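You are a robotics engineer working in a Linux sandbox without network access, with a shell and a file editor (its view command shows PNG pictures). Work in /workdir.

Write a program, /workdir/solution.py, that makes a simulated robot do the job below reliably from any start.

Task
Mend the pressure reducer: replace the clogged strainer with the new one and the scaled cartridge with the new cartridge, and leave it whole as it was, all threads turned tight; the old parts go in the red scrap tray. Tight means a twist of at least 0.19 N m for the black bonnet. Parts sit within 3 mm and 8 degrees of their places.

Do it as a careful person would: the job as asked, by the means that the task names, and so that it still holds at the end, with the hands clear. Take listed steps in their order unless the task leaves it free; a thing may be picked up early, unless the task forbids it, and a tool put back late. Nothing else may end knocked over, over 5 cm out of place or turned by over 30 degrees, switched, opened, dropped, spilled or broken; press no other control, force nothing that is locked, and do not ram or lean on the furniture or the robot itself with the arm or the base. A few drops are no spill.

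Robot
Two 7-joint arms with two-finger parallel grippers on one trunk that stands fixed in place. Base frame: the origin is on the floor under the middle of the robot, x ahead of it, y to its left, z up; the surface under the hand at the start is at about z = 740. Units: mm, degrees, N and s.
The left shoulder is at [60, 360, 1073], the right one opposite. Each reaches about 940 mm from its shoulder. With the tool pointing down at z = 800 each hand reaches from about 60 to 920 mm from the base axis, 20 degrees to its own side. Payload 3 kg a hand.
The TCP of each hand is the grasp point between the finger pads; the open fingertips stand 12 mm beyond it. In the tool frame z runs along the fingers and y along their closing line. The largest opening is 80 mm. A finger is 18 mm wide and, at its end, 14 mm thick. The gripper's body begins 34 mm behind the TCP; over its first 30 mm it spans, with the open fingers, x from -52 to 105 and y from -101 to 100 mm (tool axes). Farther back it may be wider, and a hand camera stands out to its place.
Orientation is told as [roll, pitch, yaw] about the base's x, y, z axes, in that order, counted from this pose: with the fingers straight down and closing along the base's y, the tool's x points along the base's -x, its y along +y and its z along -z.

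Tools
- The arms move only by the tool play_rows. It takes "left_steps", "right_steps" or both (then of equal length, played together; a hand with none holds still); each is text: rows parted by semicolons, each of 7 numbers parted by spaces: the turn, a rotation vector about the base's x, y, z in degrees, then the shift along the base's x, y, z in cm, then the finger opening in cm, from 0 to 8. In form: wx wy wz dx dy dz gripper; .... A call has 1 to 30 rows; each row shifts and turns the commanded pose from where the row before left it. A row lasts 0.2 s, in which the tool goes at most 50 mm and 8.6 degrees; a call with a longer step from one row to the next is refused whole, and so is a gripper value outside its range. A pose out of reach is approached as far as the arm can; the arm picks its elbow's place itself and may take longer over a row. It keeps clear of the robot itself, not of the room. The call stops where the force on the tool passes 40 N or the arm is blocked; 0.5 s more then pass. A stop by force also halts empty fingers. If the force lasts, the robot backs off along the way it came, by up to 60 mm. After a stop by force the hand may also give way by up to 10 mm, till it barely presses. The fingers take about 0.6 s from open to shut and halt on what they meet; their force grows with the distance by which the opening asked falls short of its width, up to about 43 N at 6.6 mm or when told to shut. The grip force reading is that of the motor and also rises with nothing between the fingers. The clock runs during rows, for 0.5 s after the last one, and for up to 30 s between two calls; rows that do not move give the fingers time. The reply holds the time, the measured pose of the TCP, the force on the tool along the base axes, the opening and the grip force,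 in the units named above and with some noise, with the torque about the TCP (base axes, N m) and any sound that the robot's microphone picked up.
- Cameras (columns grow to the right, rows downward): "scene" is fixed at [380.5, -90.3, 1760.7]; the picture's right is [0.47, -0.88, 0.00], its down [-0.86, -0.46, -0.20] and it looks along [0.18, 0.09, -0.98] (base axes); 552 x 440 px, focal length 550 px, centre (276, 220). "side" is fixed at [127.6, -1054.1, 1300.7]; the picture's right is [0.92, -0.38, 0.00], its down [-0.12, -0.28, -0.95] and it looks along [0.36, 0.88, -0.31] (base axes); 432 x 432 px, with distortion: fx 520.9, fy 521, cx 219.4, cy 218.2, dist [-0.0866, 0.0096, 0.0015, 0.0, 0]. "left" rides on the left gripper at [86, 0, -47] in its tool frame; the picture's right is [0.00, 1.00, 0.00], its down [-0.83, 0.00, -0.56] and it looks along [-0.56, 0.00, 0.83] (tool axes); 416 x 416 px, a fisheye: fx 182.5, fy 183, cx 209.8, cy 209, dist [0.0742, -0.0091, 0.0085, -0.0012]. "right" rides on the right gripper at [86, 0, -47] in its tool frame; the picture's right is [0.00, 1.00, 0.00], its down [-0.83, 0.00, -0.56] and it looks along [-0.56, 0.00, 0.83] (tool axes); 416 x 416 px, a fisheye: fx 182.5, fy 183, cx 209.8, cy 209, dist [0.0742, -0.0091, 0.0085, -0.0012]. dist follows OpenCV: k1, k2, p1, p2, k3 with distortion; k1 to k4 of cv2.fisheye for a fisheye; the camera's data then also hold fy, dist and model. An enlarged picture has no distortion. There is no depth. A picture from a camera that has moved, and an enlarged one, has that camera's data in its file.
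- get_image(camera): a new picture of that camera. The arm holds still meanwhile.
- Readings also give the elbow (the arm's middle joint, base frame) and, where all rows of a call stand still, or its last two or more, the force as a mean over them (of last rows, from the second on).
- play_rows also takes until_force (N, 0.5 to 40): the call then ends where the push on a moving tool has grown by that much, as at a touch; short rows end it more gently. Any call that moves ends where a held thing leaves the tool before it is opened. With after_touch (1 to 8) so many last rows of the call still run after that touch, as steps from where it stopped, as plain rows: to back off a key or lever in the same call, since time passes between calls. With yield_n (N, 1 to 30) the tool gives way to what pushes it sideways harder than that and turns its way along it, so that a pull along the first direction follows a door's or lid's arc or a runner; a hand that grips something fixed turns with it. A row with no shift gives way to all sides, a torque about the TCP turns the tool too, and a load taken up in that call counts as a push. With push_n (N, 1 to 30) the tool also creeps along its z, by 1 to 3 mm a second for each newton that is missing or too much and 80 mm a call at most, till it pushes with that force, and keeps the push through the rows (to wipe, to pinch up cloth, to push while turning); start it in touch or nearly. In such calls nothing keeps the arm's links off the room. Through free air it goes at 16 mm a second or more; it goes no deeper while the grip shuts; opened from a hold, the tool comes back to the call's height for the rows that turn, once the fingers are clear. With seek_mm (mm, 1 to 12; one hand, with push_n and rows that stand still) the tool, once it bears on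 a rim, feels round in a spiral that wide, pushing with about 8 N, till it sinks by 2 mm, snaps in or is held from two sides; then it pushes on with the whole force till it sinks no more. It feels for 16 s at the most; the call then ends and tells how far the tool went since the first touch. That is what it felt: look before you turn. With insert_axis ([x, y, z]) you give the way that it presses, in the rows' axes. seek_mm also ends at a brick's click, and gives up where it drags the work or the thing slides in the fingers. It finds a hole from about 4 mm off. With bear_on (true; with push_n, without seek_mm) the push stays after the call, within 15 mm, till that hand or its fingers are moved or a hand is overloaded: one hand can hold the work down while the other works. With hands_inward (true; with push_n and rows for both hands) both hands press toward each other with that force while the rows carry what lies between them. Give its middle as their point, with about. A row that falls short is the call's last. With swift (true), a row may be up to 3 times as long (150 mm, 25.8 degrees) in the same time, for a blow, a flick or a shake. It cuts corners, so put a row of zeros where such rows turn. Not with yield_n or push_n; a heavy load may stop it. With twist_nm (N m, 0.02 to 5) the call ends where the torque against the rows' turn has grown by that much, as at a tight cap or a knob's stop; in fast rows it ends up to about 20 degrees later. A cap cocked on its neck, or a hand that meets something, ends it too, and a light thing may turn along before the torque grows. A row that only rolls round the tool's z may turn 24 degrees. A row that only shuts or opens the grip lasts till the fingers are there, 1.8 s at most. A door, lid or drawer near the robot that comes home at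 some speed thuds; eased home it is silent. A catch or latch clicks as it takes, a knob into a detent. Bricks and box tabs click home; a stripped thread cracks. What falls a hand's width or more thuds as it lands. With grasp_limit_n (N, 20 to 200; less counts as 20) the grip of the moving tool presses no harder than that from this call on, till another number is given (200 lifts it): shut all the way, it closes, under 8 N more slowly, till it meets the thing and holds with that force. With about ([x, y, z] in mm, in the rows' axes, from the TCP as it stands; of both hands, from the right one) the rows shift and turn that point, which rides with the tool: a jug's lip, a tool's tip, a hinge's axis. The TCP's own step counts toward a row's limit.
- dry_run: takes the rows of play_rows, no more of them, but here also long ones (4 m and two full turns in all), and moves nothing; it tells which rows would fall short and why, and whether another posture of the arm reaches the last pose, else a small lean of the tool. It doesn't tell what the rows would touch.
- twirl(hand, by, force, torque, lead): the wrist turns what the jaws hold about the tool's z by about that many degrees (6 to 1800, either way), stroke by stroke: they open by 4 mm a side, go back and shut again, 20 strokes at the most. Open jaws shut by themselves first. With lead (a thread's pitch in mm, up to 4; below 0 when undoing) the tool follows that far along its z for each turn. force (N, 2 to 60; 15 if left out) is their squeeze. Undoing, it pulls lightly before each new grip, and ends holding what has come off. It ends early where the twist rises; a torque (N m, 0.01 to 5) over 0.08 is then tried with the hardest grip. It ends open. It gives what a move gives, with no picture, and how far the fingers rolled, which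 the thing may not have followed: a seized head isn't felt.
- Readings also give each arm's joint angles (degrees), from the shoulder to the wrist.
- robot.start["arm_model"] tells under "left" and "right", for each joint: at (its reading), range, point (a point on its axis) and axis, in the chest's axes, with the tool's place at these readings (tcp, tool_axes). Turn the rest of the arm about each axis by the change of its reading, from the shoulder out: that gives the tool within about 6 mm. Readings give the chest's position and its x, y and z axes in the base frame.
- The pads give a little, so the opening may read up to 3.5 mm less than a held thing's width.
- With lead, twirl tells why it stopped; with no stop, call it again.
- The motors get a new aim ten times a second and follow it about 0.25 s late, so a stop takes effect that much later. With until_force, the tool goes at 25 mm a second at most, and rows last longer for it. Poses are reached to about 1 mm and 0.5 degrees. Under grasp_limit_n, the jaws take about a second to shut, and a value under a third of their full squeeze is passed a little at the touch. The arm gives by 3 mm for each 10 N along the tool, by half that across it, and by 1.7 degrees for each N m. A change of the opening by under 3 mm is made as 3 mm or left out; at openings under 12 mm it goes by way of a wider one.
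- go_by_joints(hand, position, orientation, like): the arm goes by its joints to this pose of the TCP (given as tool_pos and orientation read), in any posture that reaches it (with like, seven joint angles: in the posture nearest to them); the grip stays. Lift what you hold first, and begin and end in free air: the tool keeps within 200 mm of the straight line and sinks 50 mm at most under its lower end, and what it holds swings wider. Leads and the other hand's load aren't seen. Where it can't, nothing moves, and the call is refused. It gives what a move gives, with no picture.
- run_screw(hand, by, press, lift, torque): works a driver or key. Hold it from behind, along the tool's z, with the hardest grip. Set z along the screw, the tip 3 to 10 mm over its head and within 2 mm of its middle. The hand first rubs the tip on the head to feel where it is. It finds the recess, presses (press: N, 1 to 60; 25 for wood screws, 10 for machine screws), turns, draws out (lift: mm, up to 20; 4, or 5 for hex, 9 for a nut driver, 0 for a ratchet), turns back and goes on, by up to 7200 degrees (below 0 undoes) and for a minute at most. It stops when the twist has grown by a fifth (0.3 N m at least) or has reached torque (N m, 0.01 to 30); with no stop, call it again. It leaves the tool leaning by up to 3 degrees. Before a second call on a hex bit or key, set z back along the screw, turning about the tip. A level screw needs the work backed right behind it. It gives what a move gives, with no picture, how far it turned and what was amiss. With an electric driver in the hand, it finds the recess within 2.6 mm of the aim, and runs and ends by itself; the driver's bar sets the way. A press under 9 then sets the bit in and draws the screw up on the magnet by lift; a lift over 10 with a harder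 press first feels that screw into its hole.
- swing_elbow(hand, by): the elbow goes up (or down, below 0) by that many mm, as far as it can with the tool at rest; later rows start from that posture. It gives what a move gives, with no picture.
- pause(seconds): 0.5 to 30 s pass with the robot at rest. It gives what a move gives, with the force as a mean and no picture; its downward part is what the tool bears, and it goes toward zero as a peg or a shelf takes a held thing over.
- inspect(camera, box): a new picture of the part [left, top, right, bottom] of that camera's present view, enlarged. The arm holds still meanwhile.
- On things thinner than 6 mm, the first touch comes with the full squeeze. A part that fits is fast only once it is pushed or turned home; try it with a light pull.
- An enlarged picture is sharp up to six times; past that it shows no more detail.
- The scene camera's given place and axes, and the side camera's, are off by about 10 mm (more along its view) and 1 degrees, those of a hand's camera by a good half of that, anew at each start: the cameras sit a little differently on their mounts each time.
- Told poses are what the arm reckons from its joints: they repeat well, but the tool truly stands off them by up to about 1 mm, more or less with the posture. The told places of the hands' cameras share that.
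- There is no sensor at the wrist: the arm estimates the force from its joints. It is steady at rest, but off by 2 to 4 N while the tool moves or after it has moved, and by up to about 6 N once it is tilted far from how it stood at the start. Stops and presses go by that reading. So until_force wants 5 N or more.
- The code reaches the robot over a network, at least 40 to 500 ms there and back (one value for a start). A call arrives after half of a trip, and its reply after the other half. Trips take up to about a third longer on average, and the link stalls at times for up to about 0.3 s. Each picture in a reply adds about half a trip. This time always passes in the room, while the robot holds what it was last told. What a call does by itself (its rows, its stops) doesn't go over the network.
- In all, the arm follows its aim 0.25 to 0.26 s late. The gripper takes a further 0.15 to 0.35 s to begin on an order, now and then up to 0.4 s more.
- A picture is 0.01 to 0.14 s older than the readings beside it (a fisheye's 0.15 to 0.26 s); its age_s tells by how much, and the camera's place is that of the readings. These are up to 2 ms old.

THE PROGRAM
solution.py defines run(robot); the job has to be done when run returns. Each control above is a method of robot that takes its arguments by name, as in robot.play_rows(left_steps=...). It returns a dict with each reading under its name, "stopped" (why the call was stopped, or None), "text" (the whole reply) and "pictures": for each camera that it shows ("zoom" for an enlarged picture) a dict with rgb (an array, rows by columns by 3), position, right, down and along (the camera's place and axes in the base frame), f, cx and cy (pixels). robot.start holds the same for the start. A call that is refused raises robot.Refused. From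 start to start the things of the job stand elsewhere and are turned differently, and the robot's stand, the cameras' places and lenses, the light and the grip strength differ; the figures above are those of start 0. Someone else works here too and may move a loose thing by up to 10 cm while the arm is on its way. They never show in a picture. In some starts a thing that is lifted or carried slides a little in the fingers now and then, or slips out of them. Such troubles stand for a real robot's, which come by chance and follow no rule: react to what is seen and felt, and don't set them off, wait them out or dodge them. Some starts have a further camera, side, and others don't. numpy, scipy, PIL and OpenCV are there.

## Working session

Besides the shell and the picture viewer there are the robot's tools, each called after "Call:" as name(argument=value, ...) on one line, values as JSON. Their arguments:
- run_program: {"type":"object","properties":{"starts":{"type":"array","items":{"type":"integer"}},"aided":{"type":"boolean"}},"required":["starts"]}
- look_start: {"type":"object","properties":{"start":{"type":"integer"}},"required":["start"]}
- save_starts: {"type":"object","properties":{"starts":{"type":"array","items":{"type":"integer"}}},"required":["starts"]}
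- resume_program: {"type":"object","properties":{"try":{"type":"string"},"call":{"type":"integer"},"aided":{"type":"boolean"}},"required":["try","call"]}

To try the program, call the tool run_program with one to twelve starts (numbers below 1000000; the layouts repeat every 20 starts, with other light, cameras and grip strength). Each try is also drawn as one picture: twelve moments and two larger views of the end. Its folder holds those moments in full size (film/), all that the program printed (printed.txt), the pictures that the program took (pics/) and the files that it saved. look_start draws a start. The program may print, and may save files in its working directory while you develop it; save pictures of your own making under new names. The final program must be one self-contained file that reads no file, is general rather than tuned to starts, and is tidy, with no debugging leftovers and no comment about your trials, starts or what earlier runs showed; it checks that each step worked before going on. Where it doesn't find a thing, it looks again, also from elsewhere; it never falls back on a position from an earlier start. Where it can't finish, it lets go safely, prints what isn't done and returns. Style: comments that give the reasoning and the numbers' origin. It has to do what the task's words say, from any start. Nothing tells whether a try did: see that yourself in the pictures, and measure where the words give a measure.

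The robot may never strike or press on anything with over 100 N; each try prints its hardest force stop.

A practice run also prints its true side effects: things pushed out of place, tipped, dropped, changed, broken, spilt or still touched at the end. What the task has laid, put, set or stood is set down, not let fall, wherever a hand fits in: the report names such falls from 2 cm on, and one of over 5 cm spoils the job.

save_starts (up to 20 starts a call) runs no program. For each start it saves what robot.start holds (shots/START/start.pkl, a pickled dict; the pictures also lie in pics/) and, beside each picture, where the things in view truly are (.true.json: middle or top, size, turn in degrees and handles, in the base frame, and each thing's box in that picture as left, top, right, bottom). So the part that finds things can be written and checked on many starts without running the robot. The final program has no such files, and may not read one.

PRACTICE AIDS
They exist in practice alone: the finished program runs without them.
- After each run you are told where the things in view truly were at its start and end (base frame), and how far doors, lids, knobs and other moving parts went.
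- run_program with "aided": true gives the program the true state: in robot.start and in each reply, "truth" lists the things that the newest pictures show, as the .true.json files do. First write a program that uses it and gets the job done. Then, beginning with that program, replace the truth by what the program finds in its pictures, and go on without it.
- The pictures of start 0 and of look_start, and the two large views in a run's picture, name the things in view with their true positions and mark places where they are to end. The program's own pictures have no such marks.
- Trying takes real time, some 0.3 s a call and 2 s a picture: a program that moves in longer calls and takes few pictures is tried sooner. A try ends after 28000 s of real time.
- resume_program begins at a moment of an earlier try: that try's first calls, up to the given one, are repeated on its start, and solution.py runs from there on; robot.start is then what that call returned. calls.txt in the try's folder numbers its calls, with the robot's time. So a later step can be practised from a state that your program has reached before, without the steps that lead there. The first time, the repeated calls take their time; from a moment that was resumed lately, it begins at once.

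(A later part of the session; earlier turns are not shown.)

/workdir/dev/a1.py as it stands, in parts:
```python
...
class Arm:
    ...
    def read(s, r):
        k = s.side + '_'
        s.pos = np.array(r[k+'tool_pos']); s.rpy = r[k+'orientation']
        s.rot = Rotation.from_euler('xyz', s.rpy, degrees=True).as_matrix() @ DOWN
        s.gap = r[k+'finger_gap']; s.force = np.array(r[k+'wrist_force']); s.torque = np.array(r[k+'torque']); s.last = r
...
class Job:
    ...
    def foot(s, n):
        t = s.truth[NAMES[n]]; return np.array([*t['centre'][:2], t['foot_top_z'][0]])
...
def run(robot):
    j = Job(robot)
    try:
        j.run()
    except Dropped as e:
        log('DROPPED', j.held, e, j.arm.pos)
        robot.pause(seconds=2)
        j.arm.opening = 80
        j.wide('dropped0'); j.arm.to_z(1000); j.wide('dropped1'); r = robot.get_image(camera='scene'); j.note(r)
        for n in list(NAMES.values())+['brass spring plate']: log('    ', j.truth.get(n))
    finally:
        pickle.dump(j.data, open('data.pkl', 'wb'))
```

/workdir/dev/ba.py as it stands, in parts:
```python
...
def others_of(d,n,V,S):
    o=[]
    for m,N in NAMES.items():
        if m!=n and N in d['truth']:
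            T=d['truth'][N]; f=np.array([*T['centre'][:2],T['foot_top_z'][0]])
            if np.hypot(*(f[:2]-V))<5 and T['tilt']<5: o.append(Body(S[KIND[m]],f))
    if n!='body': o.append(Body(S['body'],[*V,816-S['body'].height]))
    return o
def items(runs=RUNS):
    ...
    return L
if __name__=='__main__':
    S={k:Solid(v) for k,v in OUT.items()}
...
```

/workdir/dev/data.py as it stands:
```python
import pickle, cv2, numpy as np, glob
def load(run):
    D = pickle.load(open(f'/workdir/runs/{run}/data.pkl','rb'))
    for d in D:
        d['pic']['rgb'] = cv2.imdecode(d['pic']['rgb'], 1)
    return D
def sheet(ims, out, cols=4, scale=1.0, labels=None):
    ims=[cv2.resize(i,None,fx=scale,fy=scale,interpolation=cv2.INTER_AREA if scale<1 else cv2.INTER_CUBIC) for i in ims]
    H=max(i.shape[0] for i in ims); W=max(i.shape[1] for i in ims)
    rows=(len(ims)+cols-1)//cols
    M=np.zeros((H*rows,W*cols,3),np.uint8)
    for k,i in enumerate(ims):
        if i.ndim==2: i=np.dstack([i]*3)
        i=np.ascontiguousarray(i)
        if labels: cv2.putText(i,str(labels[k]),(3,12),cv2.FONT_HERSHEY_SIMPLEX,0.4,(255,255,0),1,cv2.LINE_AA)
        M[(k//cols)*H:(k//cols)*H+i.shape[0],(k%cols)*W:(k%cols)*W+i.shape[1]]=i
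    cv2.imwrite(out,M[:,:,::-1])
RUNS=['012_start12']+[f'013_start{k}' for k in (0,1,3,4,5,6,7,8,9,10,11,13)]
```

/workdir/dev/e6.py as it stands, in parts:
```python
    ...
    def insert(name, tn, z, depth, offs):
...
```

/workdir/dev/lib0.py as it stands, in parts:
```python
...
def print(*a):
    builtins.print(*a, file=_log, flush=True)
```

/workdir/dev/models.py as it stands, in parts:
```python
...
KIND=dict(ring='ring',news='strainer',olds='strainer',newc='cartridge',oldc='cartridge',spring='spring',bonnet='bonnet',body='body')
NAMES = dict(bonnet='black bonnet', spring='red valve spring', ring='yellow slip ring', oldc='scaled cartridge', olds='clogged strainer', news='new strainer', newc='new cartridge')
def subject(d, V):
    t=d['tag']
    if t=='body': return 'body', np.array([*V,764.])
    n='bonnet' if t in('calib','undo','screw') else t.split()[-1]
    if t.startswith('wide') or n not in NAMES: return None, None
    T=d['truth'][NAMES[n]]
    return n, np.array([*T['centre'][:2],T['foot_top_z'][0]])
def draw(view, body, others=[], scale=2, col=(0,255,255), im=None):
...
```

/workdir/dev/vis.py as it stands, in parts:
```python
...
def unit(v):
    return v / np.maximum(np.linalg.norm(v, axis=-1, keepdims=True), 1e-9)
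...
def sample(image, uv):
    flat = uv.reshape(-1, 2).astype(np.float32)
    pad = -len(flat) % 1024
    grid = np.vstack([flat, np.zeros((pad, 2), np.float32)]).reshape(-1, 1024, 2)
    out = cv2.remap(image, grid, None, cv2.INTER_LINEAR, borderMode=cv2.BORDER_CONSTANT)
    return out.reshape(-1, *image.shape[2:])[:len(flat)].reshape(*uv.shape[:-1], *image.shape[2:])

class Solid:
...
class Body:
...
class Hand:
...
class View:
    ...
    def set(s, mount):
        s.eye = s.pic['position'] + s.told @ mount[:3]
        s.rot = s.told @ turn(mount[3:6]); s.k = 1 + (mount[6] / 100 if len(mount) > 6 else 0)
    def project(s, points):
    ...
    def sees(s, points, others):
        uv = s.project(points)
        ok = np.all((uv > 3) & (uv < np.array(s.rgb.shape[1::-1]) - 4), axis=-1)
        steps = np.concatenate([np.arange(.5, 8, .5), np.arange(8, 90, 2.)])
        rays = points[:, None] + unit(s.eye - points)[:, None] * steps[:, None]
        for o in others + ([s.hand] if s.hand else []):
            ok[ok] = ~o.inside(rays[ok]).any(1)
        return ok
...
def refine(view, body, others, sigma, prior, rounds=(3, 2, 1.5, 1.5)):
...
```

View /tmp/a.png

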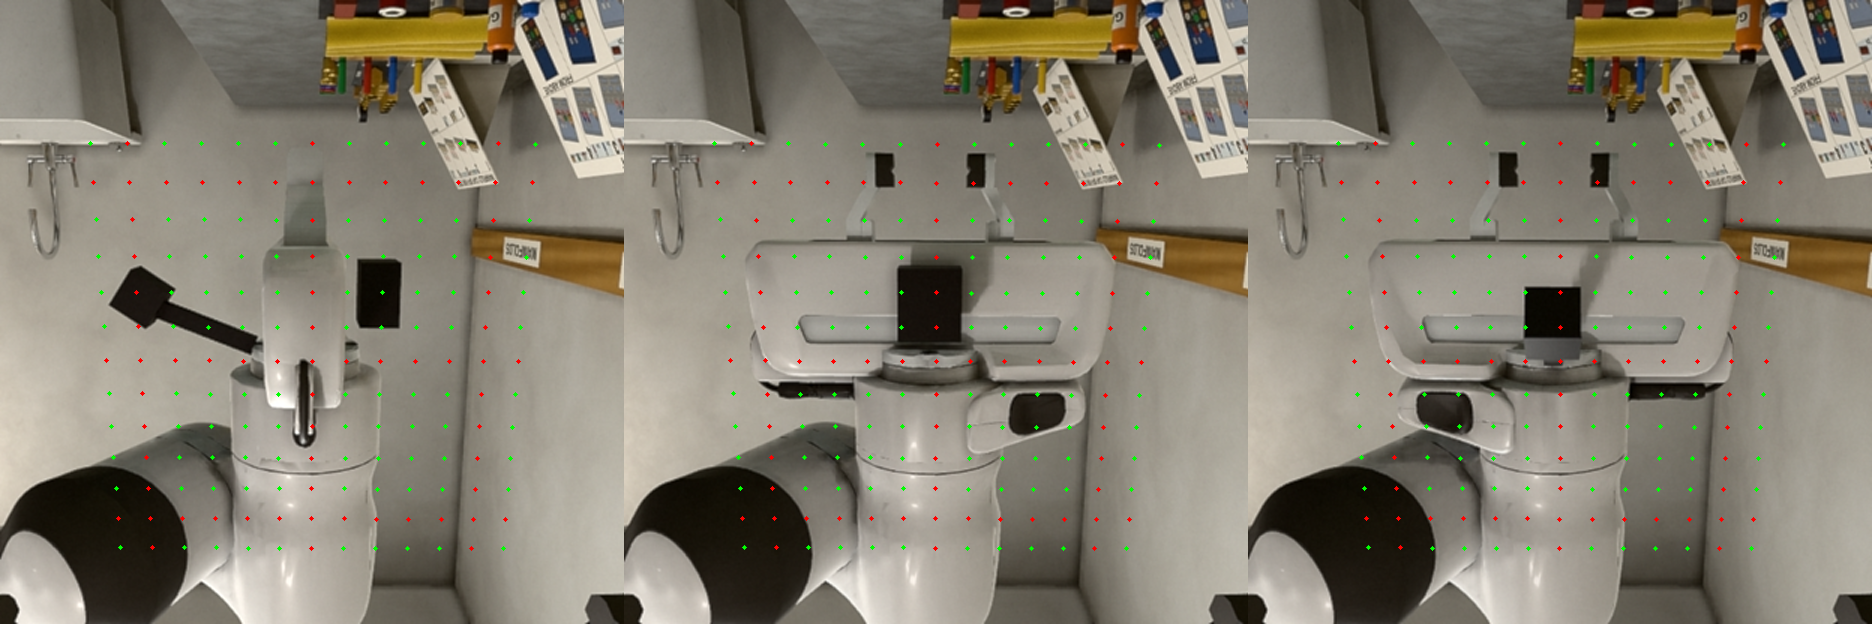

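```bash
cd /workdir/dev; python - <<'E'
import re
s=open('models.py').read()
new='''def strainer(flange, mesh):
    return [(0,0,mesh),(14.2,1.1,mesh),(14.2,30,flange),(19,30.3,flange),(19,38.6,flange),(13.3,39,flange),(12.1,37.8,None),(12.1,30,None),(0,30,None)]
def cartridge(body, metal):
    return [(0,0,body),(11.6,1.5,body),(11.6,34,'black'),(19,34.5,'black'),(19,39.5,'black'),(13.9,40,metal),(14,42,metal),(13,43,metal),(7.6,43,metal),(7.6,57.5,metal),(6.1,59,metal),(0,59,None)]
OUT = dict(
 ring=[(14.5,.7,'yellow'),(19,.4,'yellow'),(19,7.6,'yellow'),(15.3,8,'yellow'),(14.5,7.2,'yellow'),(14.5,.7,None)],
 news=strainer('white','mesh'), olds=strainer('brown','brown'), newc=cartridge('blue','brass'), oldc=cartridge('scale','patina'),
 spring=[(0,0,'red'),(12,3,'red'),(12,40,'brass'),(12.4,40.3,'brass'),(12.5,43,'brass'),(11.5,44,'brass'),(7,44,'brass'),(7,54,'brass'),(6,55,'brass'),(0,55,None)],
 bonnet=[(0,0,'black'),(24.4,.2,'black'),(24.7,32.8,'black'),(21.8,36,'black'),(18.1,36,'black'),(18.1,85,'black'),(16.1,87,'black'),(6.8,87,'brass'),(6.7,92,'brass'),(4,92.4,'brass'),(3.9,101.6,'brass'),(0,102,None)],
 body=[(0,0,'brass'),(22.8,0,'brass'),(23,38,'brass'),(21,40,'brass'),(19.5,40,'brass'),(19.5,51,'brass'),(18.5,52,'brass'),(16.2,52,'brass'),(15,50.7,None),(15,36,None),(0,36,None)],
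)
KIND={k:k for k in OUT}'''
s=re.sub(r'OUT = dict\(.*?\n\)\nKIND=.*?\n',new+'\n',s,flags=re.S)
open('models.py','w').write(s)
E
cat > col.py <<'E'
from ba import *
S={k:Solid(v) for k,v in OUT.items()}
mounts=pickle.load(open('mounts.pkl','rb')); C={}
rng=np.random.default_rng(0)
for r in RUNS:
    D=load(r); im=[d for d in D if d['tag']=='survey1'][0]['pic']['rgb']
    hsv=cv2.cvtColor(im,cv2.COLOR_RGB2HSV); g=(hsv[...,0]>40)&(hsv[...,0]<85)&(hsv[...,1]>40)&(hsv[...,2]>30)
    mat=np.median(im[g],0); print(r,mat,(mat/mat[1]).round(2))
    for it in items([r]):
        d=it['d']; v=View(d['pic'],mounts[r][:6],Hand(d['pos'],d['rot'],d['gap'])); o=others_of(d,it['n'],it['V'],S); b=Body(S[it['n']],it['f'])
        b,sc=refine(v,b,o,[1,1,1,1e-3,1e-3],b,(3,2))
        rz=b.solid.rz; soft=cv2.GaussianBlur(v.rgb,(0,0),1.5)
        for k in range(len(rz)-1):
            c=b.solid.colours[k]; ln=np.linalg.norm(rz[k+1]-rz[k])
            if c is None or ln<2.5: continue
            n=int(ln*rz[k:k+2,0].mean()/10)+1; t=rng.uniform(.2,.8,n); a=rng.uniform(0,7,n); q=rz[k]+t[:,None]*(rz[k+1]-rz[k])
            W=b.foot+np.c_[q[:,0]*np.cos(a),q[:,0]*np.sin(a),q[:,1]]
            dr,dz=unit(rz[k+1]-rz[k]); N=np.c_[dz*np.cos(a),dz*np.sin(a),-dr+0*a]
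            ok=v.sees(W,[b]+o)&((unit(v.eye-W)*N).sum(1)>.3)
            if ok.any(): C.setdefault(c,[]).append(np.c_[sample(soft,v.project(W[ok])),np.tile(mat,(ok.sum(),1))])
        if it['n'] in('ring','newc','news') and it['f'][2]<745:
            px=soft[:120].reshape(-1,3)[rng.integers(0,120*416,60)]; px=px[px[:,1]>np.maximum(px[:,0],px[:,2])]; C.setdefault('green',[]).append(np.c_[px,np.tile(mat,(len(px),1))])
C={k:np.vstack(v) for k,v in C.items()}; pickle.dump(C,open('colours.pkl','wb'))
E
export OMP_NUM_THREADS=1 OPENBLAS_NUM_THREADS=1; python col.py; python - <<'E'
import pickle,numpy as np,cv2
from data import *
C=pickle.load(open('colours.pkl','rb')); ims=[]
for k,v in C.items():
    x=np.log(v[:,:3]+6)-np.log(v[:,3:]+6); F=np.c_[x[:,0]-x[:,1],x[:,2]-x[:,1],x.max(1)]
    print('%-7s'%k,len(F),[tuple(np.percentile(F[:,j],[3,50,97]).round(2).tolist()) for j in range(3)])
    im=np.full((400,400,3),40,np.uint8)
    for a in range(-2,3): cv2.line(im,(100+a*120,0),(100+a*120,400),(90,90,90)); cv2.line(im,(0,160+a*120),(400,160+a*120),(90,90,90))
    for f,c in zip(F[:6000*3:],v[:,:3]): cv2.circle(im,(int(100+f[0]*120),int(160-f[1]*120)),1,tuple(int(min(255,255*(u/255)**.6)) for u in c),-1)
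    ims.append(im)
sheet(ims,'/tmp/a.png',4,1,list(C))
E
```

```text
012_start12 [ 83. 103.  78.] [0.81 1.   0.76]
013_start0 [71. 97. 75.] [0.73 1.   0.77]
013_start1 [68. 85. 62.] [0.8  1.   0.73]
013_start3 [62. 87. 65.] [0.71 1.   0.75]
013_start4 [ 77. 101.  70.] [0.76 1.   0.69]
013_start5 [74. 96. 76.] [0.77 1.   0.79]
013_start6 [ 79. 102.  80.] [0.77 1.   0.78]
013_start7 [ 92. 110.  82.] [0.84 1.   0.75]
013_start8 [70. 91. 70.] [0.77 1.   0.77]
013_start9 [ 85. 107.  83.] [0.79 1.   0.78]
013_start10 [ 86. 111.  87.] [0.77 1.   0.78]
013_start11 [ 87. 107.  76.] [0.81 1.   0.71]
013_start13 [70. 91. 69.] [0.77 1.   0.76]
black   13841 [(-0.62, 0.13, 0.49), (-0.67, -0.24, 0.22), (-2.01, -1.25, -0.37)]
brass   1554 [(0.31, 0.48, 0.6), (-2.13, -0.96, -0.43), (-0.81, 0.49, 0.94)]
red     1827 [(0.91, 1.48, 1.82), (-0.74, -0.37, 0.05), (-0.82, 0.21, 0.68)]
yellow  1863 [(0.39, 0.44, 0.51), (-2.41, -1.84, -0.54), (-0.38, 0.5, 0.98)]
green   6244 [(-0.29, -0.05, 0.02), (-0.51, -0.05, 0.04), (-0.83, -0.18, 0.22)]
patina  541 [(-0.16, 0.07, 0.22), (-0.86, -0.35, -0.11), (-1.69, -0.25, 0.37)]
scale   383 [(0.02, 0.27, 0.43), (-0.49, -0.1, 0.02), (-0.66, 0.01, 0.51)]
brown   1291 [(0.57, 0.69, 0.84), (-1.03, -0.7, -0.21), (-0.95, -0.25, 0.49)]
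mesh    605 [(-0.17, 0.0, 0.23), (-0.26, -0.04, 0.1), (-0.83, -0.36, 0.14)]
white   898 [(0.22, 0.26, 0.33), (0.04, 0.14, 0.19), (0.12, 0.66, 1.1)]
blue    356 [(-1.63, -1.34, -0.25), (0.55, 0.82, 0.9), (-1.31, 0.13, 0.5)]
```

View /tmp/a.png

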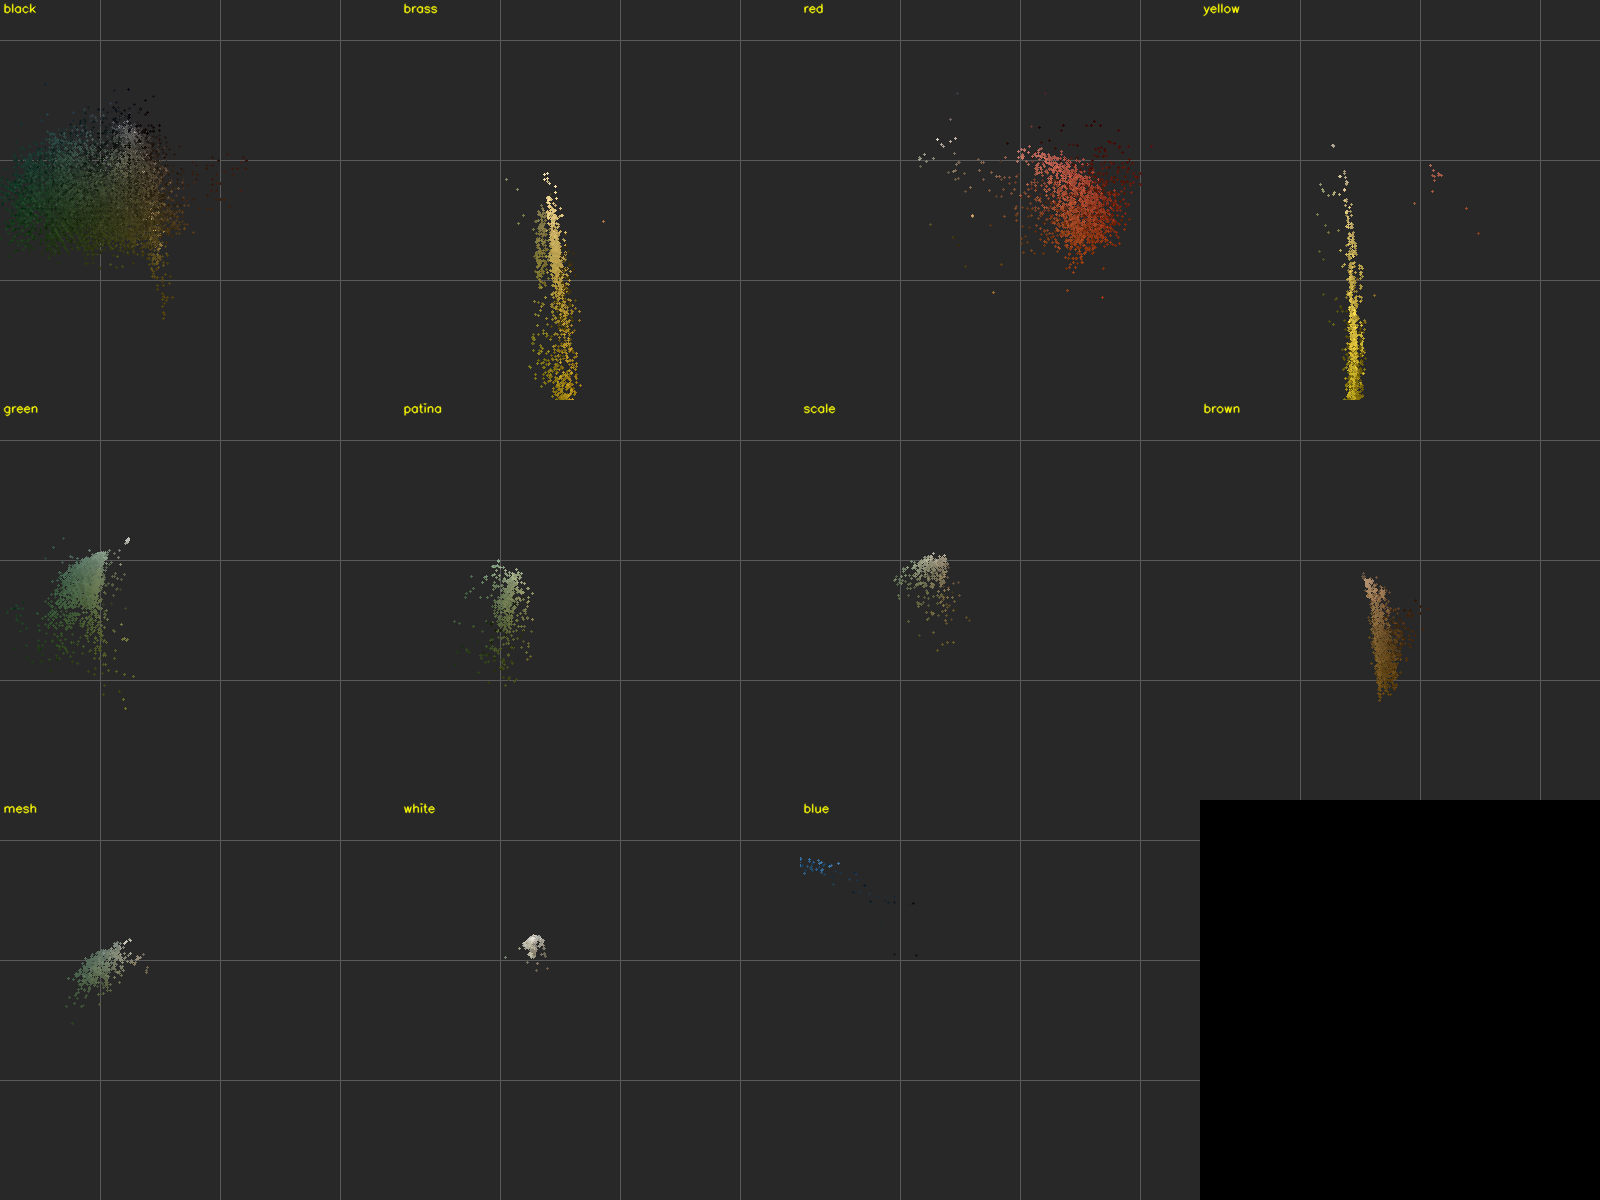

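```bash
mkdir -p /workdir/dev/src; cd /workdir/dev/src; cat > p1.py <<'E'
"""Mends the pressure reducer with the right arm and its hand camera.

The leaflet gives the order: bonnet, spring with its plate and slip ring come off and are stood on
the mat, the old cartridge and strainer go in the scrap tray, and the valve is built up again with
the new ones. Every part is a turned shape, so one routine finds them all: colour gives a rough
place and the edges of the known outline give the exact one, on the bench and in the fingers.

Units are mm, degrees and N. Places are in the base frame; a "height" counts from the bench top.
"""
import functools
import itertools
import math
from collections import namedtuple

import cv2
import numpy as np
from scipy import ndimage, optimize
from scipy.spatial.transform import Rotation

UP = np.array([0.0, 0.0, 1.0])
DOWN = np.diag([-1.0, 1.0, -1.0])   # the tool's axes at orientation [0, 0, 0]
NOMINAL_BENCH = 740.0               # from the task; it only starts the search and is then measured


def unit(v):
    return v / np.maximum(np.linalg.norm(v, axis=-1, keepdims=True), 1e-9)


def turn(degrees):
    return Rotation.from_rotvec(degrees, degrees=True).as_matrix()


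def attitude(angles):
    """The tool's axes for [roll, pitch, yaw]."""
    return Rotation.from_euler('xyz', angles, degrees=True).as_matrix() @ DOWN


def frame(axis):
    """Some right-handed axes whose third is the given one."""
    x = unit(np.cross([0, 1, 0] if abs(axis[1]) < 0.9 else [1, 0, 0], axis))
    return np.column_stack([x, np.cross(axis, x), axis])


def direction(tilt, heading):
    tilt, heading = math.radians(tilt), math.radians(heading)
    return np.array([math.sin(tilt) * math.cos(heading), math.sin(tilt) * math.sin(heading), math.cos(tilt)])


def angle(a, b):
    return math.degrees(math.acos(np.clip(a @ b, -1, 1)))


def lattice(*axes):
    return np.stack(np.meshgrid(*axes, indexing='ij'), -1).reshape(-1, len(axes))


def disc(radius):
    return cv2.getStructuringElement(cv2.MORPH_ELLIPSE, (2 * int(radius) + 1,) * 2)


def sample(image, uv):
    """The image between its pixels, zero outside. remap limits a map's sides, hence the folding."""
    flat = uv.reshape(-1, 2).astype(np.float32)
    folded = np.pad(flat, ((0, 1024 - len(flat) % 1024), (0, 0))).reshape(-1, 1024, 2)
    values = cv2.remap(image, folded, None, cv2.INTER_LINEAR)
    return values.reshape(-1, *image.shape[2:])[:len(flat)].reshape(*uv.shape[:-1], *image.shape[2:])


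# ------------------------------------------------------------------------------------------ parts

# Ranges of log(red / green), log(blue / green) and log(brightest), each counted from the mat's own
# colour, which takes out the lamp and the camera's cast. They span each paint from light to shade.
COLOURS = {
    'green': ((-0.5, 0.13), (-0.8, 0.16), (-1.1, 0.6)),
    'black': ((-9, 9), (-9, 9), (-9, -0.45)),
    'brass': ((0.27, 0.66), (-9, -0.25), (-1.2, 9)),
    'yellow': ((0.3, 0.6), (-9, -0.4), (-0.8, 9)),
    'red': ((0.8, 9), (-1.1, 0.4), (-1.2, 9)),
    'brown': ((0.52, 0.95), (-1.3, -0.05), (-1.3, 0.65)),
    'white': ((0.13, 0.42), (-0.1, 0.32), (0, 9)),
    'blue': ((-9, 0.2), (0.38, 9), (-1.4, 9)),
    'dull': ((-0.3, 0.5), (-0.9, 0.3), (-1.0, 9)),   # mesh and scale, which look much like the mat
}


class Solid:
    """A turned shape. The outline runs from the foot up the outside as (radius, z, colour to the next)."""

    CELL = 0.2

    def __init__(self, outline):
        self.rz = np.array([corner[:2] for corner in outline], float)
        self.radius, self.height = self.rz.max(0)
        section = np.zeros((int(self.height / self.CELL) + 5, int(self.radius / self.CELL) + 4), np.uint8)
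        cv2.fillPoly(section, [np.round(self.rz / self.CELL + [0, 1]).astype(np.int32)], 1)
        # Shrunk by a cell, so that a point on the skin does not hide itself.
        self.section = cv2.erode(section, np.ones((3, 3), np.uint8), borderType=cv2.BORDER_REFLECT) > 0
        skin, paint = [], []
        for (*start, colour), (*end, _) in zip(outline, outline[1:]):
            for r, z in np.linspace(start, end, int(math.dist(start, end) / 0.6) + 2):
                skin.append(self.circle(r, z, 0.6))
                paint += [colour] * len(skin[-1])
        self.skin, self.paint = np.vstack(skin), np.array(paint)
        self.colours = sorted(set(paint) - {''})

    @staticmethod
    def circle(r, z, step):
        around = np.linspace(0, 2 * math.pi, int(2 * math.pi * r / step), endpoint=False)
        return np.column_stack([r * np.cos(around), r * np.sin(around), np.full(len(around), z)])

    def inside(self, points):
        rows, columns = self.section.shape
        r = np.minimum(np.hypot(points[..., 0], points[..., 1]) / self.CELL + 0.5, columns - 1)
        z = np.clip(points[..., 2] / self.CELL + 1.5, 0, rows - 1)
        return self.section[z.astype(int), r.astype(int)]

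    def rest(self, axis):
        """How high its middle lies when it touches a level top with its axis so."""
        r, z = self.rz.T
        return np.max(r * math.hypot(*axis[:2]) - (z - self.height / 2) * axis[2])

    def edges(self, eye, step):
        """Points and tangents of its rims, and of its flanks as seen from the eye (own axes)."""
        points = [self.circle(r, z, step) for r, z in self.rz]
        tangents = [unit(np.cross(UP, rim)) for rim in points]
        bearing, away = math.atan2(eye[1], eye[0]), math.hypot(eye[0], eye[1])
        for (r0, z0), (r1, z1) in zip(self.rz, self.rz[1:]):
            if z1 - z0 < 2:
                continue
            reach = r0 + (r1 - r0) / (z1 - z0) * (eye[2] - z0)
            if abs(reach) < away:
                for side in (bearing + math.acos(reach / away), bearing - math.acos(reach / away)):
                    ends = np.array([[r * math.cos(side), r * math.sin(side), z] for r, z in ((r0, z0), (r1, z1))])
                    points.append(np.linspace(*ends, int((z1 - z0) / step) + 2)[1:-1])
                    tangents.append(np.tile(unit(ends[1] - ends[0]), (len(points[-1]), 1)))
        return np.vstack(points), np.vstack(tangents)

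    @functools.cache
    def template(self, polar):
        """Its look from far off at this angle to its axis, as (colour, places, weight of each).

        Places lie along and across the axis from its middle. Each colour counts for the part where
        it belongs and against it just outside, so that a big patch of that colour scores little.
        """
        points = self.skin - [0, 0, self.height / 2]
        order = np.argsort(points @ direction(polar, 0))
        half = int(math.hypot(self.radius, self.height / 2)) + 8
        cells = np.round(np.column_stack([points @ direction(polar - 90, 0), points[:, 1]])).astype(int) + half
        picture = np.full((2 * half + 1,) * 2, '-', self.paint.dtype)
        picture[tuple(cells[order].T)] = self.paint[order]
        gap, nearest = ndimage.distance_transform_edt(picture == '-', return_indices=True)
        inner = {c: np.argwhere(picture == c) for c in self.colours if np.sum(picture == c) > 25}
        total = sum(math.sqrt(len(cells)) for cells in inner.values())
        marks = []
        for colour, cells in inner.items():
            outer = np.argwhere((gap > 1.5) & (gap < 5) & (picture[tuple(nearest)] == colour))
            share = math.sqrt(len(cells)) / total
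            for places, weight in ((cells, share), (outer, -0.7 * share)):
                if len(places) > 10 and (weight > 0 or colour != 'dull'):
                    places = np.random.default_rng(0).permutation(places)[:40] - half
                    marks.append((colour, places.astype(np.float32), weight / len(places)))
        return marks


class Body:
    """A solid at a place: the middle of its foot and the way from there to its top."""

    def __init__(self, solid, foot, axis=UP):
        self.solid, self.foot, self.axis = solid, np.array(foot, float), np.array(axis, float)
        self.rot = frame(self.axis)
        self.centre = self.foot + self.axis * solid.height / 2
        self.tilt = angle(self.axis, UP)

    @classmethod
    def about(cls, solid, centre, axis):
        return cls(solid, centre - axis * solid.height / 2, axis)

    def inside(self, points):
        return self.solid.inside((points - self.foot) @ self.rot)

    def skin(self, every):
        return self.foot + self.solid.skin[::every] @ self.rot.T

    def nudged(self, change):
        """Shifted by the first three numbers and tipped about its middle by the last two."""
        return Body.about(self.solid, self.centre + change[:3], turn(self.rot[:, :2] @ change[3:]) @ self.axis)

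    def carried(self, rot, shift):
        return Body(self.solid, rot @ self.foot + shift, rot @ self.axis)


# The outlines were measured in enlarged pictures from the hand camera, to about 0.2 mm.
def strainer(mesh, flange):
    return Solid([(0, 0, mesh), (14.2, 1.1, mesh), (14.2, 30, flange), (19, 30.3, flange), (19, 38.6, flange),
                  (13.3, 39, flange), (12.1, 37.8, ''), (12.1, 30, ''), (0, 30, '')])


def cartridge(barrel, metal):
    return Solid([(0, 0, barrel), (11.6, 1.5, barrel), (11.6, 34, 'black'), (19, 34.5, 'black'), (19, 39.5, 'black'),
                  (13.9, 40, metal), (14, 42, metal), (13, 43, metal), (7.6, 43, metal), (7.6, 57.5, metal),
                  (6.1, 59, metal), (0, 59, '')])


def plate_top(z):
    return [(r, z + dz, 'brass') for r, dz in
            ((12.4, 0.3), (12.5, 3), (11.5, 4), (7, 4), (7, 14), (6, 15), (0, 15))]


BONNET = Solid([(0, 0, 'black'), (24.4, 0.2, 'black'), (24.7, 32.8, 'black'), (21.8, 36, 'black'), (18.1, 36, 'black'),
                (18.1, 85, 'black'), (16.1, 87, 'black'), (6.8, 87, 'brass'), (6.7, 92, 'brass'), (4, 92.4, 'brass'),
                (3.9, 101.6, 'brass'), (0, 102, '')])
RING = Solid([(14.5, 0.7, 'yellow'), (19, 0.4, 'yellow'), (19, 7.6, 'yellow'), (15.3, 8, 'yellow'),
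              (14.5, 7.2, 'yellow'), (14.5, 0.7, '')])
CAPPED_SPRING = Solid([(0, 0, 'red'), (12, 3, 'red'), (12, 40, 'brass')] + plate_top(40))
BARE_SPRING = Solid([(0, 0, 'red'), (11, 0.5, 'red'), (12, 3, 'red'), (12, 37, 'red'), (11, 39.5, 'red'),
                     (8.5, 39.5, ''), (0, 20, '')])
PLATE = Solid([(0, 0, 'brass'), (6, 0, 'brass'), (7.4, 1.4, 'brass'), (7.4, 7, 'brass')] + plate_top(7))
VALVE = Solid([(0, 0, 'brass'), (22.8, 0, 'brass'), (23, 38, 'brass'), (21, 40, 'brass'), (19.5, 40, 'brass'),
               (19.5, 51, 'brass'), (18.5, 52, 'brass'), (16.2, 52, 'brass'), (15, 50.7, ''), (15, 36, ''), (0, 36, '')])
VALVE_FOOT = 24

# seat: the height of its foot in the whole valve. key: the colour that it is sought by.
# hold: how far up from its foot the fingers end, just over what is wider. width: its width there.
Part = namedtuple('Part', 'solid key seat hold width')
PARTS = {
    'bonnet': Part(BONNET, 'black', 66, 61, 36.2),
    'spring plate': Part(PLATE, 'brass', 125, 12.5, 14),
    'spring': Part(CAPPED_SPRING, 'red', 92, 14, 24),
    'slip ring': Part(RING, 'yellow', 89, 1.2, 38),
    'old cartridge': Part(cartridge('dull', 'dull'), 'black', 49, 44.5, 15.2),
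    'old strainer': Part(strainer('brown', 'brown'), 'brown', 44, 32, 38),
    'new strainer': Part(strainer('dull', 'white'), 'white', 44, 32, 38),
    'new cartridge': Part(cartridge('blue', 'brass'), 'black', 49, 44.5, 15.2),
}


# ----------------------------------------------------------------------------------------- vision

class Hand:
    """Where the fingers and the gripper's body hide things from the camera."""

    def __init__(self, pos, rot, gap):
        self.pos, self.rot, self.gap = pos, rot, gap

    def inside(self, points):
        x, y, z = np.moveaxis((points - self.pos) @ self.rot, -1, 0)
        out = abs(y) - self.gap / 2
        finger = (abs(x) < 10) & (z < 13) & (out > 0.3 * np.maximum(-z - 14, 0) - 0.5)
        return finger & (out < 15 + np.clip(-z - 3, 0, 14)) | (abs(x) < 24) & (z < -32)


class View:
    """A picture with its camera, corrected by the mount's shift and turn (camera axes)."""

    def __init__(self, picture, mount, hand, mat):
        self.picture, self.hand, self.mat = picture, hand, mat
        self.told = np.column_stack([picture['right'], picture['down'], picture['along']])
        self.eye = picture['position'] + self.told @ mount[:3]
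        self.rot = self.told @ turn(mount[3:])
        self.rgb = picture['rgb'].astype(np.float32)
        self.maps = {}

    def project(self, points):
        lens = self.picture
        x, y, z = np.moveaxis((points - self.eye) @ self.rot, -1, 0)
        if lens.get('model') == 'fisheye':
            r = np.maximum(np.hypot(x, y), 1e-9)
            off_axis = np.minimum(np.arctan2(r, z), math.pi / 2)
            scale = off_axis * np.polyval([*lens['dist'][::-1], 1], off_axis ** 2) / r
        else:
            scale = 1 / np.maximum(z, 1)
        return np.stack([lens['f'] * x * scale + lens['cx'] - 0.5,
                         lens.get('fy', lens['f']) * y * scale + lens['cy'] - 0.5], -1)

    def sees(self, points, others):
        """Which points are in the picture, with neither the hand nor one of the others in front."""
        uv = self.project(points)
        size = np.array(self.rgb.shape[1::-1])
        seen = np.all((uv > 3) & (uv < size - 4), axis=-1)
        if self.picture.get('model') == 'fisheye':
            seen &= np.linalg.norm(uv - size / 2, axis=-1) < size[0] / 2 - 4
        steps = np.concatenate([np.arange(0.5, 8, 0.5), np.arange(8, 90, 2), np.arange(90, 330, 6)])
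        toward = self.eye - points
        reach = np.minimum(steps, np.linalg.norm(toward, axis=1, keepdims=True))
        rays = points[:, None] + unit(toward)[:, None] * reach[..., None]
        for other in [*others, self.hand]:
            seen[seen] = ~other.inside(rays[seen]).any(1)
        return seen

    def colour(self, name):
        """How well each pixel fits this colour, from 0 to 1. The 6 keeps dark grain from counting."""
        if 'tones' not in self.maps:
            tone = np.log((cv2.GaussianBlur(self.rgb, (0, 0), 0.6) + 6) / (self.mat + 6)).astype(np.float32)
            self.maps['tones'] = tone[..., 0] - tone[..., 1], tone[..., 2] - tone[..., 1], tone.max(2)
        if name not in self.maps:
            fits = [np.clip(0.5 + np.minimum(tone - low, high - tone) / ramp, 0, 1)
                    for tone, (low, high), ramp in zip(self.maps['tones'], COLOURS[name], (0.1, 0.15, 0.5))]
            self.maps[name] = np.min(fits, 0)
        return self.maps[name]

    def edge_map(self, blur):
        """Each pixel's edge as a vector at twice its angle. Its length levels off at 1, and the
        slopes are those of log colour, so that a faint rim in the shade counts like a bright one."""
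        if blur not in self.maps:
            tone = cv2.GaussianBlur(np.log(self.rgb + 25), (0, 0), blur)
            dx, dy = (cv2.Sobel(tone, cv2.CV_32F, *way, scale=blur / 8) for way in ((1, 0), (0, 1)))
            size = np.sqrt((dx * dx + dy * dy).sum(2))
            doubled = np.dstack([(dx * dx - dy * dy).sum(2), (2 * dx * dy).sum(2)])
            self.maps[blur] = doubled / (size * (size + 0.04) + 1e-9)[..., None]
        return self.maps[blur]

    def outline(self, body, others, step):
        """The body's visible edge points, as pixels, normals, and the pixels' answer to a nudge."""
        points, tangents = body.solid.edges((self.eye - body.foot) @ body.rot, step)
        points = body.foot + points @ body.rot.T
        seen = self.sees(points, [body, *others])
        points, uv = points[seen], self.project(points[seen])
        along = unit(self.project(points + 0.1 * tangents[seen] @ body.rot.T) - uv)
        moves = [*np.eye(3), *(np.radians(np.cross(way, points - body.centre)) for way in body.rot.T[:2])]
        answer = np.stack([(self.project(points + 0.1 * move) - uv) / 0.1 for move in moves], -1)
        return uv, np.column_stack([along[:, 1], -along[:, 0]]), answer

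    def nearest_edges(self, uv, normals, reach):
        """How far along its normal each pixel is from a like edge, and how clear that edge is."""
        if 'soft' not in self.maps:
            self.maps['soft'] = cv2.GaussianBlur(np.sqrt(self.rgb), (0, 0), 0.8)
        steps = np.arange(-reach - 1, reach + 1.01, 0.5)
        line = uv[:, None] + steps[:, None] * normals[:, None]
        tones = sample(self.maps['soft'], line)
        slope = np.linalg.norm(tones[:, 2:] - tones[:, :-2], axis=2)
        before, here, after = slope[:, :-2], slope[:, 1:-1], slope[:, 2:]
        likeness = (sample(self.edge_map(1), line[:, 2:-2]) * doubled(normals)[:, None]).sum(2)
        merit = np.maximum(likeness, 0) * ((here >= before) & (here > after))
        best = np.arange(len(uv)), np.argmax(merit * np.exp(-(steps[2:-2] / reach) ** 2), 1)
        vertex = 0.25 * (before - after)[best] / np.minimum((before - 2 * here + after)[best], -1e-6)
        return steps[2:-2][best[1]] + np.clip(vertex, -0.25, 0.25), merit[best]

    def likeness(self, body, others):
        """The share of the body's visible skin that has its colour, in the worst of its colours.
        None if too little of it shows to tell."""
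        every = len(body.solid.skin) // 700 + 1
        points, paint = body.skin(every), body.solid.paint[::every]
        seen = self.sees(points, [body, *others])
        shares = [sample(self.colour(c), self.project(points[seen & (paint == c)])).mean()
                  for c in body.solid.colours if np.sum(seen & (paint == c)) >= 12]
        return min(shares) if shares else None


def doubled(normals):
    x, y = normals.T
    return np.column_stack([x * x - y * y, 2 * x * y]).astype(np.float32)


def refine(view, body, others, guess, span, tilt, reaches):
    """Draws the outline onto the nearest edges (Gauss-Newton), with a weak pull towards the guess.
    Gives the body and the share of its outline that then lies on an edge."""
    stiffness = np.diag([0, 0, 0, tilt ** -2, tilt ** -2])
    stiffness[:3, :3] = np.linalg.inv(span @ span.T)
    for reach in reaches:
        uv, normals, answer = view.outline(body, others, 1.5)
        if len(uv) < 30:
            return body, 0
        off, merit = view.nearest_edges(uv, normals, reach)
        slopes = (normals[:, :, None] * answer).sum(1)
        pull = np.concatenate([guess.centre - body.centre, np.degrees(np.cross(body.axis, guess.axis) @ body.rot[:, :2])])
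        change = np.zeros(5)
        for _ in range(5):
            # Neighbouring points err alike, so each counts for a third; far ones hardly count.
            weight = merit / 3 / (1 + (3 * (off - slopes @ change) / reach) ** 2) ** 2
            change = np.linalg.solve(slopes.T @ (slopes * weight[:, None]) + stiffness,
                                     slopes.T @ (weight * off) + stiffness @ pull)
        body = body.nudged(change)
    return body, np.mean(merit * np.exp(-0.5 * (off - slopes @ change) ** 2))


def fit(view, guess, others, span, tilt=0.01):
    """The body near the guess that suits the picture best, and how well (0 to 1).

    span holds the half axes of the room to search, tilt is how far it may lean from the guess.
    """
    uv, normals, answer = view.outline(guess, others, 2.5)
    if len(uv) < 20:
        return guess, 0
    answer = answer[:, :, :3] @ span
    slopes = (normals[:, :, None] * answer).sum(1)
    # The search is spaced by what shows: finely across the view, coarsely along it.
    power, ways = np.linalg.eigh(slopes.T @ slopes / len(uv))
    pixels = np.sqrt(np.maximum(power, 1e-9))
    spacing = 1.3
    while np.prod(2 * (pixels // spacing) + 1) > 9000:
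        spacing *= 1.15
    offsets = lattice(*(np.arange(-n, n + 1) * spacing for n in pixels // spacing))
    offsets = offsets[np.linalg.norm(offsets / pixels, axis=1) <= 1]
    shifts = offsets / pixels @ ways.T
    places = uv + (shifts @ answer.reshape(-1, 3).T).reshape(len(shifts), -1, 2)
    scores = (sample(view.edge_map(1 if spacing < 2 else 2), places) * doubled(normals)).sum(2).mean(1)
    reaches = (3, 2, 1.5, 1.5) if tilt < 1 else (5, 4, 3, 2, 1.5, 1.5)
    found = []
    for _ in range(3):
        best = np.argmax(scores)
        start = guess.nudged(np.concatenate([span @ shifts[best], [0, 0]]))
        found.append(refine(view, start, others, guess, span, tilt, reaches))
        scores[np.linalg.norm(offsets - offsets[best], axis=1) < 1.9 * spacing] = -1
    body, score = max(found, key=lambda result: result[1])
    # Edges alone can be had from clutter; the colours must be right too, in two thirds at least.
    return body, score * min(1, 1.5 * (view.likeness(body, others) or 0))


def colour_scores(view, solid, centres, axis):
    """How much the picture looks like the solid with this axis, at each of the centres."""
    toward = unit(view.eye - centres)
    cosine = np.clip(toward @ axis, -1, 1)
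    along = unit(axis - cosine[:, None] * toward + [1e-6, 0, 0])
    uv = view.project(centres)
    ways = np.stack([view.project(centres + way) - uv for way in (along, np.cross(toward, along))], 1)
    polars = 10 * np.round(np.degrees(np.arccos(cosine)) / 10).astype(int)
    scores = np.zeros(len(centres))
    for polar in np.unique(polars):
        these = polars == polar
        for colour, places, weight in solid.template(polar):
            scores[these] += weight * sample(view.colour(colour), uv[these, None] + places @ ways[these]).sum(1)
    return scores


def suggestions(view, solid, key, ground, axes, count):
    """The likeliest places by colour alone, of the solid resting on the points of ground."""
    size = view.picture['f'] * solid.radius / np.linalg.norm(view.eye - ground, axis=1).min()
    nearby = cv2.blur(view.colour(key), (int(2 * size) + 1,) * 2)
    rows = []
    for axis in axes:
        centres = ground + UP * solid.rest(axis)
        centres = centres[sample(nearby, view.project(centres)) > 0.04]
        rows.append(np.column_stack([colour_scores(view, solid, centres, axis), centres, np.tile(axis, (len(centres), 1))]))
    rows = np.vstack(rows)
    bodies = []
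    while len(bodies) < count and np.any(rows[:, 0] > 0.25):
        best = rows[np.argmax(rows[:, 0])]
        bodies.append(Body.about(solid, best[1:4], best[4:]))
        bodies[-1].score = best[0]
        rows = rows[np.linalg.norm(rows[:, 1:3] - best[1:3], axis=1) > solid.radius]
    return bodies
E
cd ..; cat > t1.py <<'E'
import sys,time,pickle; sys.path.insert(0,'src')
from data import *
from p1 import *
from models import subject, NAMES
N2=dict(bonnet='bonnet',spring='spring',ring='slip ring',oldc='old cartridge',olds='old strainer',news='new strainer',newc='new cartridge')
mounts={k:v[:6] for k,v in pickle.load(open('mounts.pkl','rb')).items()}
def matof(im):
    hsv=cv2.cvtColor(im,cv2.COLOR_RGB2HSV); g=(hsv[...,0]>40)&(hsv[...,0]<85)&(hsv[...,1]>40)&(hsv[...,2]>30)
    return np.median(im[g],0)
def tb(d,n):
    T=d['truth'][NAMES[n]]; return Body(PARTS[N2[n]].solid,[*T['centre'][:2],T['foot_top_z'][0]])
def draw(view, body, others=[], scale=1, col=(0,255,255), im=None):
    if im is None: im=cv2.resize((255*(view.rgb/255.)**0.7).astype(np.uint8),None,fx=scale,fy=scale,interpolation=cv2.INTER_CUBIC)
    for u,v in view.outline(body,others,1.5)[0]: cv2.circle(im,(int((u+.5)*scale),int((v+.5)*scale)),0,col,-1)
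    return im
if __name__=='__main__':
  rng=np.random.default_rng(1); res=[]; bad=[]; lab=[]; t0=time.time()
  for r in RUNS:
    D=load(r); V=np.array(D[4]['truth']['black bonnet']['centre'][:2]); mat=matof(D[0]['pic']['rgb'])
    for d in D:
        n,f=subject(d,V)
        if n is None or d['tag'].split()[0] in('at','screw','undo','gripped'): continue
        v=View(d['pic'],mounts[r],Hand(d['pos'],d['rot'],d['gap']),mat)
        valve=Body(VALVE,[*V,764]); t=valve if n=='body' else tb(d,n)
        o=[tb(d,m) for m in NAMES if m!=n and NAMES[m] in d['truth'] and np.hypot(*(tb(d,m).foot[:2]-V))<5]+([valve] if n!='body' else [])
        held=d['tag'].split()[0] in('lifted','over','down')
        span=d['rot']@np.diag([7,2.5,8.]) if held else np.diag([8,8,5.])
        g=t.nudged(np.r_[span@(unit(rng.normal(size=3))*rng.uniform(0,.75)),rng.normal(size=2)*.7])
        b,sc=fit(v,g,o,span,2)
        e=(b.centre-t.centre)@d['rot']; ef=(b.foot-t.foot)@d['rot']; res.append((n+(' held' if held else ''),sc,v.likeness(b,o) or 0,*e,b.tilt,*ef))
        if sc<.45 or np.linalg.norm(e)>2.2 or b.tilt>3: bad.append(draw(v,b,o)); lab.append('%s %s %.2f %s %.0f'%(r[4:],d['tag'],sc,e.round(1),b.tilt))
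  print('time per fit',(time.time()-t0)/len(res), len(bad))
  for tag in sorted({r[0] for r in res}):
    a=np.array([r[1:] for r in res if r[0]==tag]); print('%-12s'%tag,len(a),'sc',a[:,0].mean().round(2),a[:,0].min().round(2),'like',a[:,1].mean().round(2),a[:,1].min().round(2),'mean',a[:,2:5].mean(0).round(2),'sd',a[:,2:5].std(0).round(2),'tilt',a[:,5].mean().round(1),a[:,5].max().round(1),'foot',a[:,6:].mean(0).round(2),a[:,6:].std(0).round(2))
  if bad: sheet(bad[:20],'/tmp/a.png',5,.9,lab)
E
export OMP_NUM_THREADS=1 OPENBLAS_NUM_THREADS=1; time python t1.py
```

```text
time per fit 0.18669688204095042 27
body         11 sc 0.45 0.42 like 0.91 0.85 mean [0.21 0.01 2.  ] sd [0.34 0.21 0.16] tilt 0.4 0.9 foot [0.27 0.05 2.  ] [0.42 0.3  0.16]
bonnet       108 sc 0.62 0.41 like 0.78 0.44 mean [-0.02 -0.02 -0.15] sd [0.54 0.4  0.43] tilt 0.2 3.3 foot [-0.17 -0.   -0.15] [0.73 0.45 0.42]
bonnet held  63 sc 0.61 0.56 like 0.82 0.62 mean [-0.12  0.08 -0.16] sd [0.54 0.47 0.36] tilt 0.3 0.9 foot [-0.27  0.11 -0.16] [0.65 0.5  0.36]
newc         20 sc 0.72 0.66 like 0.88 0.83 mean [-0.2  -0.07  0.43] sd [0.5  0.35 0.37] tilt 0.1 0.4 foot [-0.15 -0.08  0.43] [0.53 0.36 0.37]
newc held    30 sc 0.71 0.66 like 0.9 0.84 mean [-0.31 -0.08  0.15] sd [0.37 0.38 0.43] tilt 0.4 0.7 foot [-0.36 -0.13  0.15] [0.41 0.42 0.43]
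news         21 sc 0.71 0.59 like 0.93 0.55 mean [ 0.05 -0.24 -0.13] sd [0.29 0.46 0.24] tilt 0.1 0.2 foot [ 0.05 -0.25 -0.13] [0.3  0.47 0.24]
news held    31 sc 0.64 0.59 like 0.9 0.8 mean [ 0.08 -0.16 -0.21] sd [0.47 0.34 0.33] tilt 0.4 0.9 foot [ 0.08 -0.1  -0.21] [0.51 0.34 0.33]
oldc         22 sc 0.35 0.03 like 0.39 0.03 mean [0.09 0.   0.18] sd [0.31 0.34 0.27] tilt 0.1 0.3 foot [0.14 0.   0.18] [0.33 0.35 0.27]
oldc held    33 sc 0.61 0.36 like 0.67 0.36 mean [0.07 0.08 0.06] sd [0.41 0.39 0.35] tilt 0.4 0.8 foot [0.19 0.06 0.06] [0.39 0.41 0.34]
olds         22 sc 0.66 0.61 like 0.87 0.65 mean [0.09 0.08 0.13] sd [0.28 0.35 0.26] tilt 0.1 0.3 foot [0.07 0.09 0.13] [0.3  0.37 0.26]
olds held    33 sc 0.6 0.51 like 0.85 0.72 mean [-0.13  0.07 -0.05] sd [0.43 0.42 0.29] tilt 0.4 0.9 foot [-0.22  0.09 -0.05] [0.47 0.41 0.29]
ring         42 sc 0.74 0.0 like 0.9 0.0 mean [ 0.06 -0.05  0.09] sd [0.41 0.76 0.51] tilt 0.2 1.8 foot [ 0.06 -0.05  0.09] [0.4  0.76 0.51]
ring held    61 sc 0.66 0.52 like 0.92 0.71 mean [ 0.02 -0.12  0.05] sd [0.45 0.37 0.33] tilt 0.2 0.6 foot [ 0.02 -0.13  0.05] [0.45 0.37 0.33]
spring       41 sc 0.67 0.58 like 0.83 0.64 mean [ 0.18  0.02 -0.11] sd [0.46 0.43 0.35] tilt 0.4 1.1 foot [ 0.17  0.12 -0.11] [0.47 0.48 0.35]
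spring held  61 sc 0.6 0.47 like 0.82 0.58 mean [-0.12  0.01  0.04] sd [0.63 0.52 0.42] tilt 0.4 1.2 foot [-0.15  0.06  0.04] [0.61 0.53 0.42]
real	1m52.668s
user	1m50.008s
sys	0m1.051s
```

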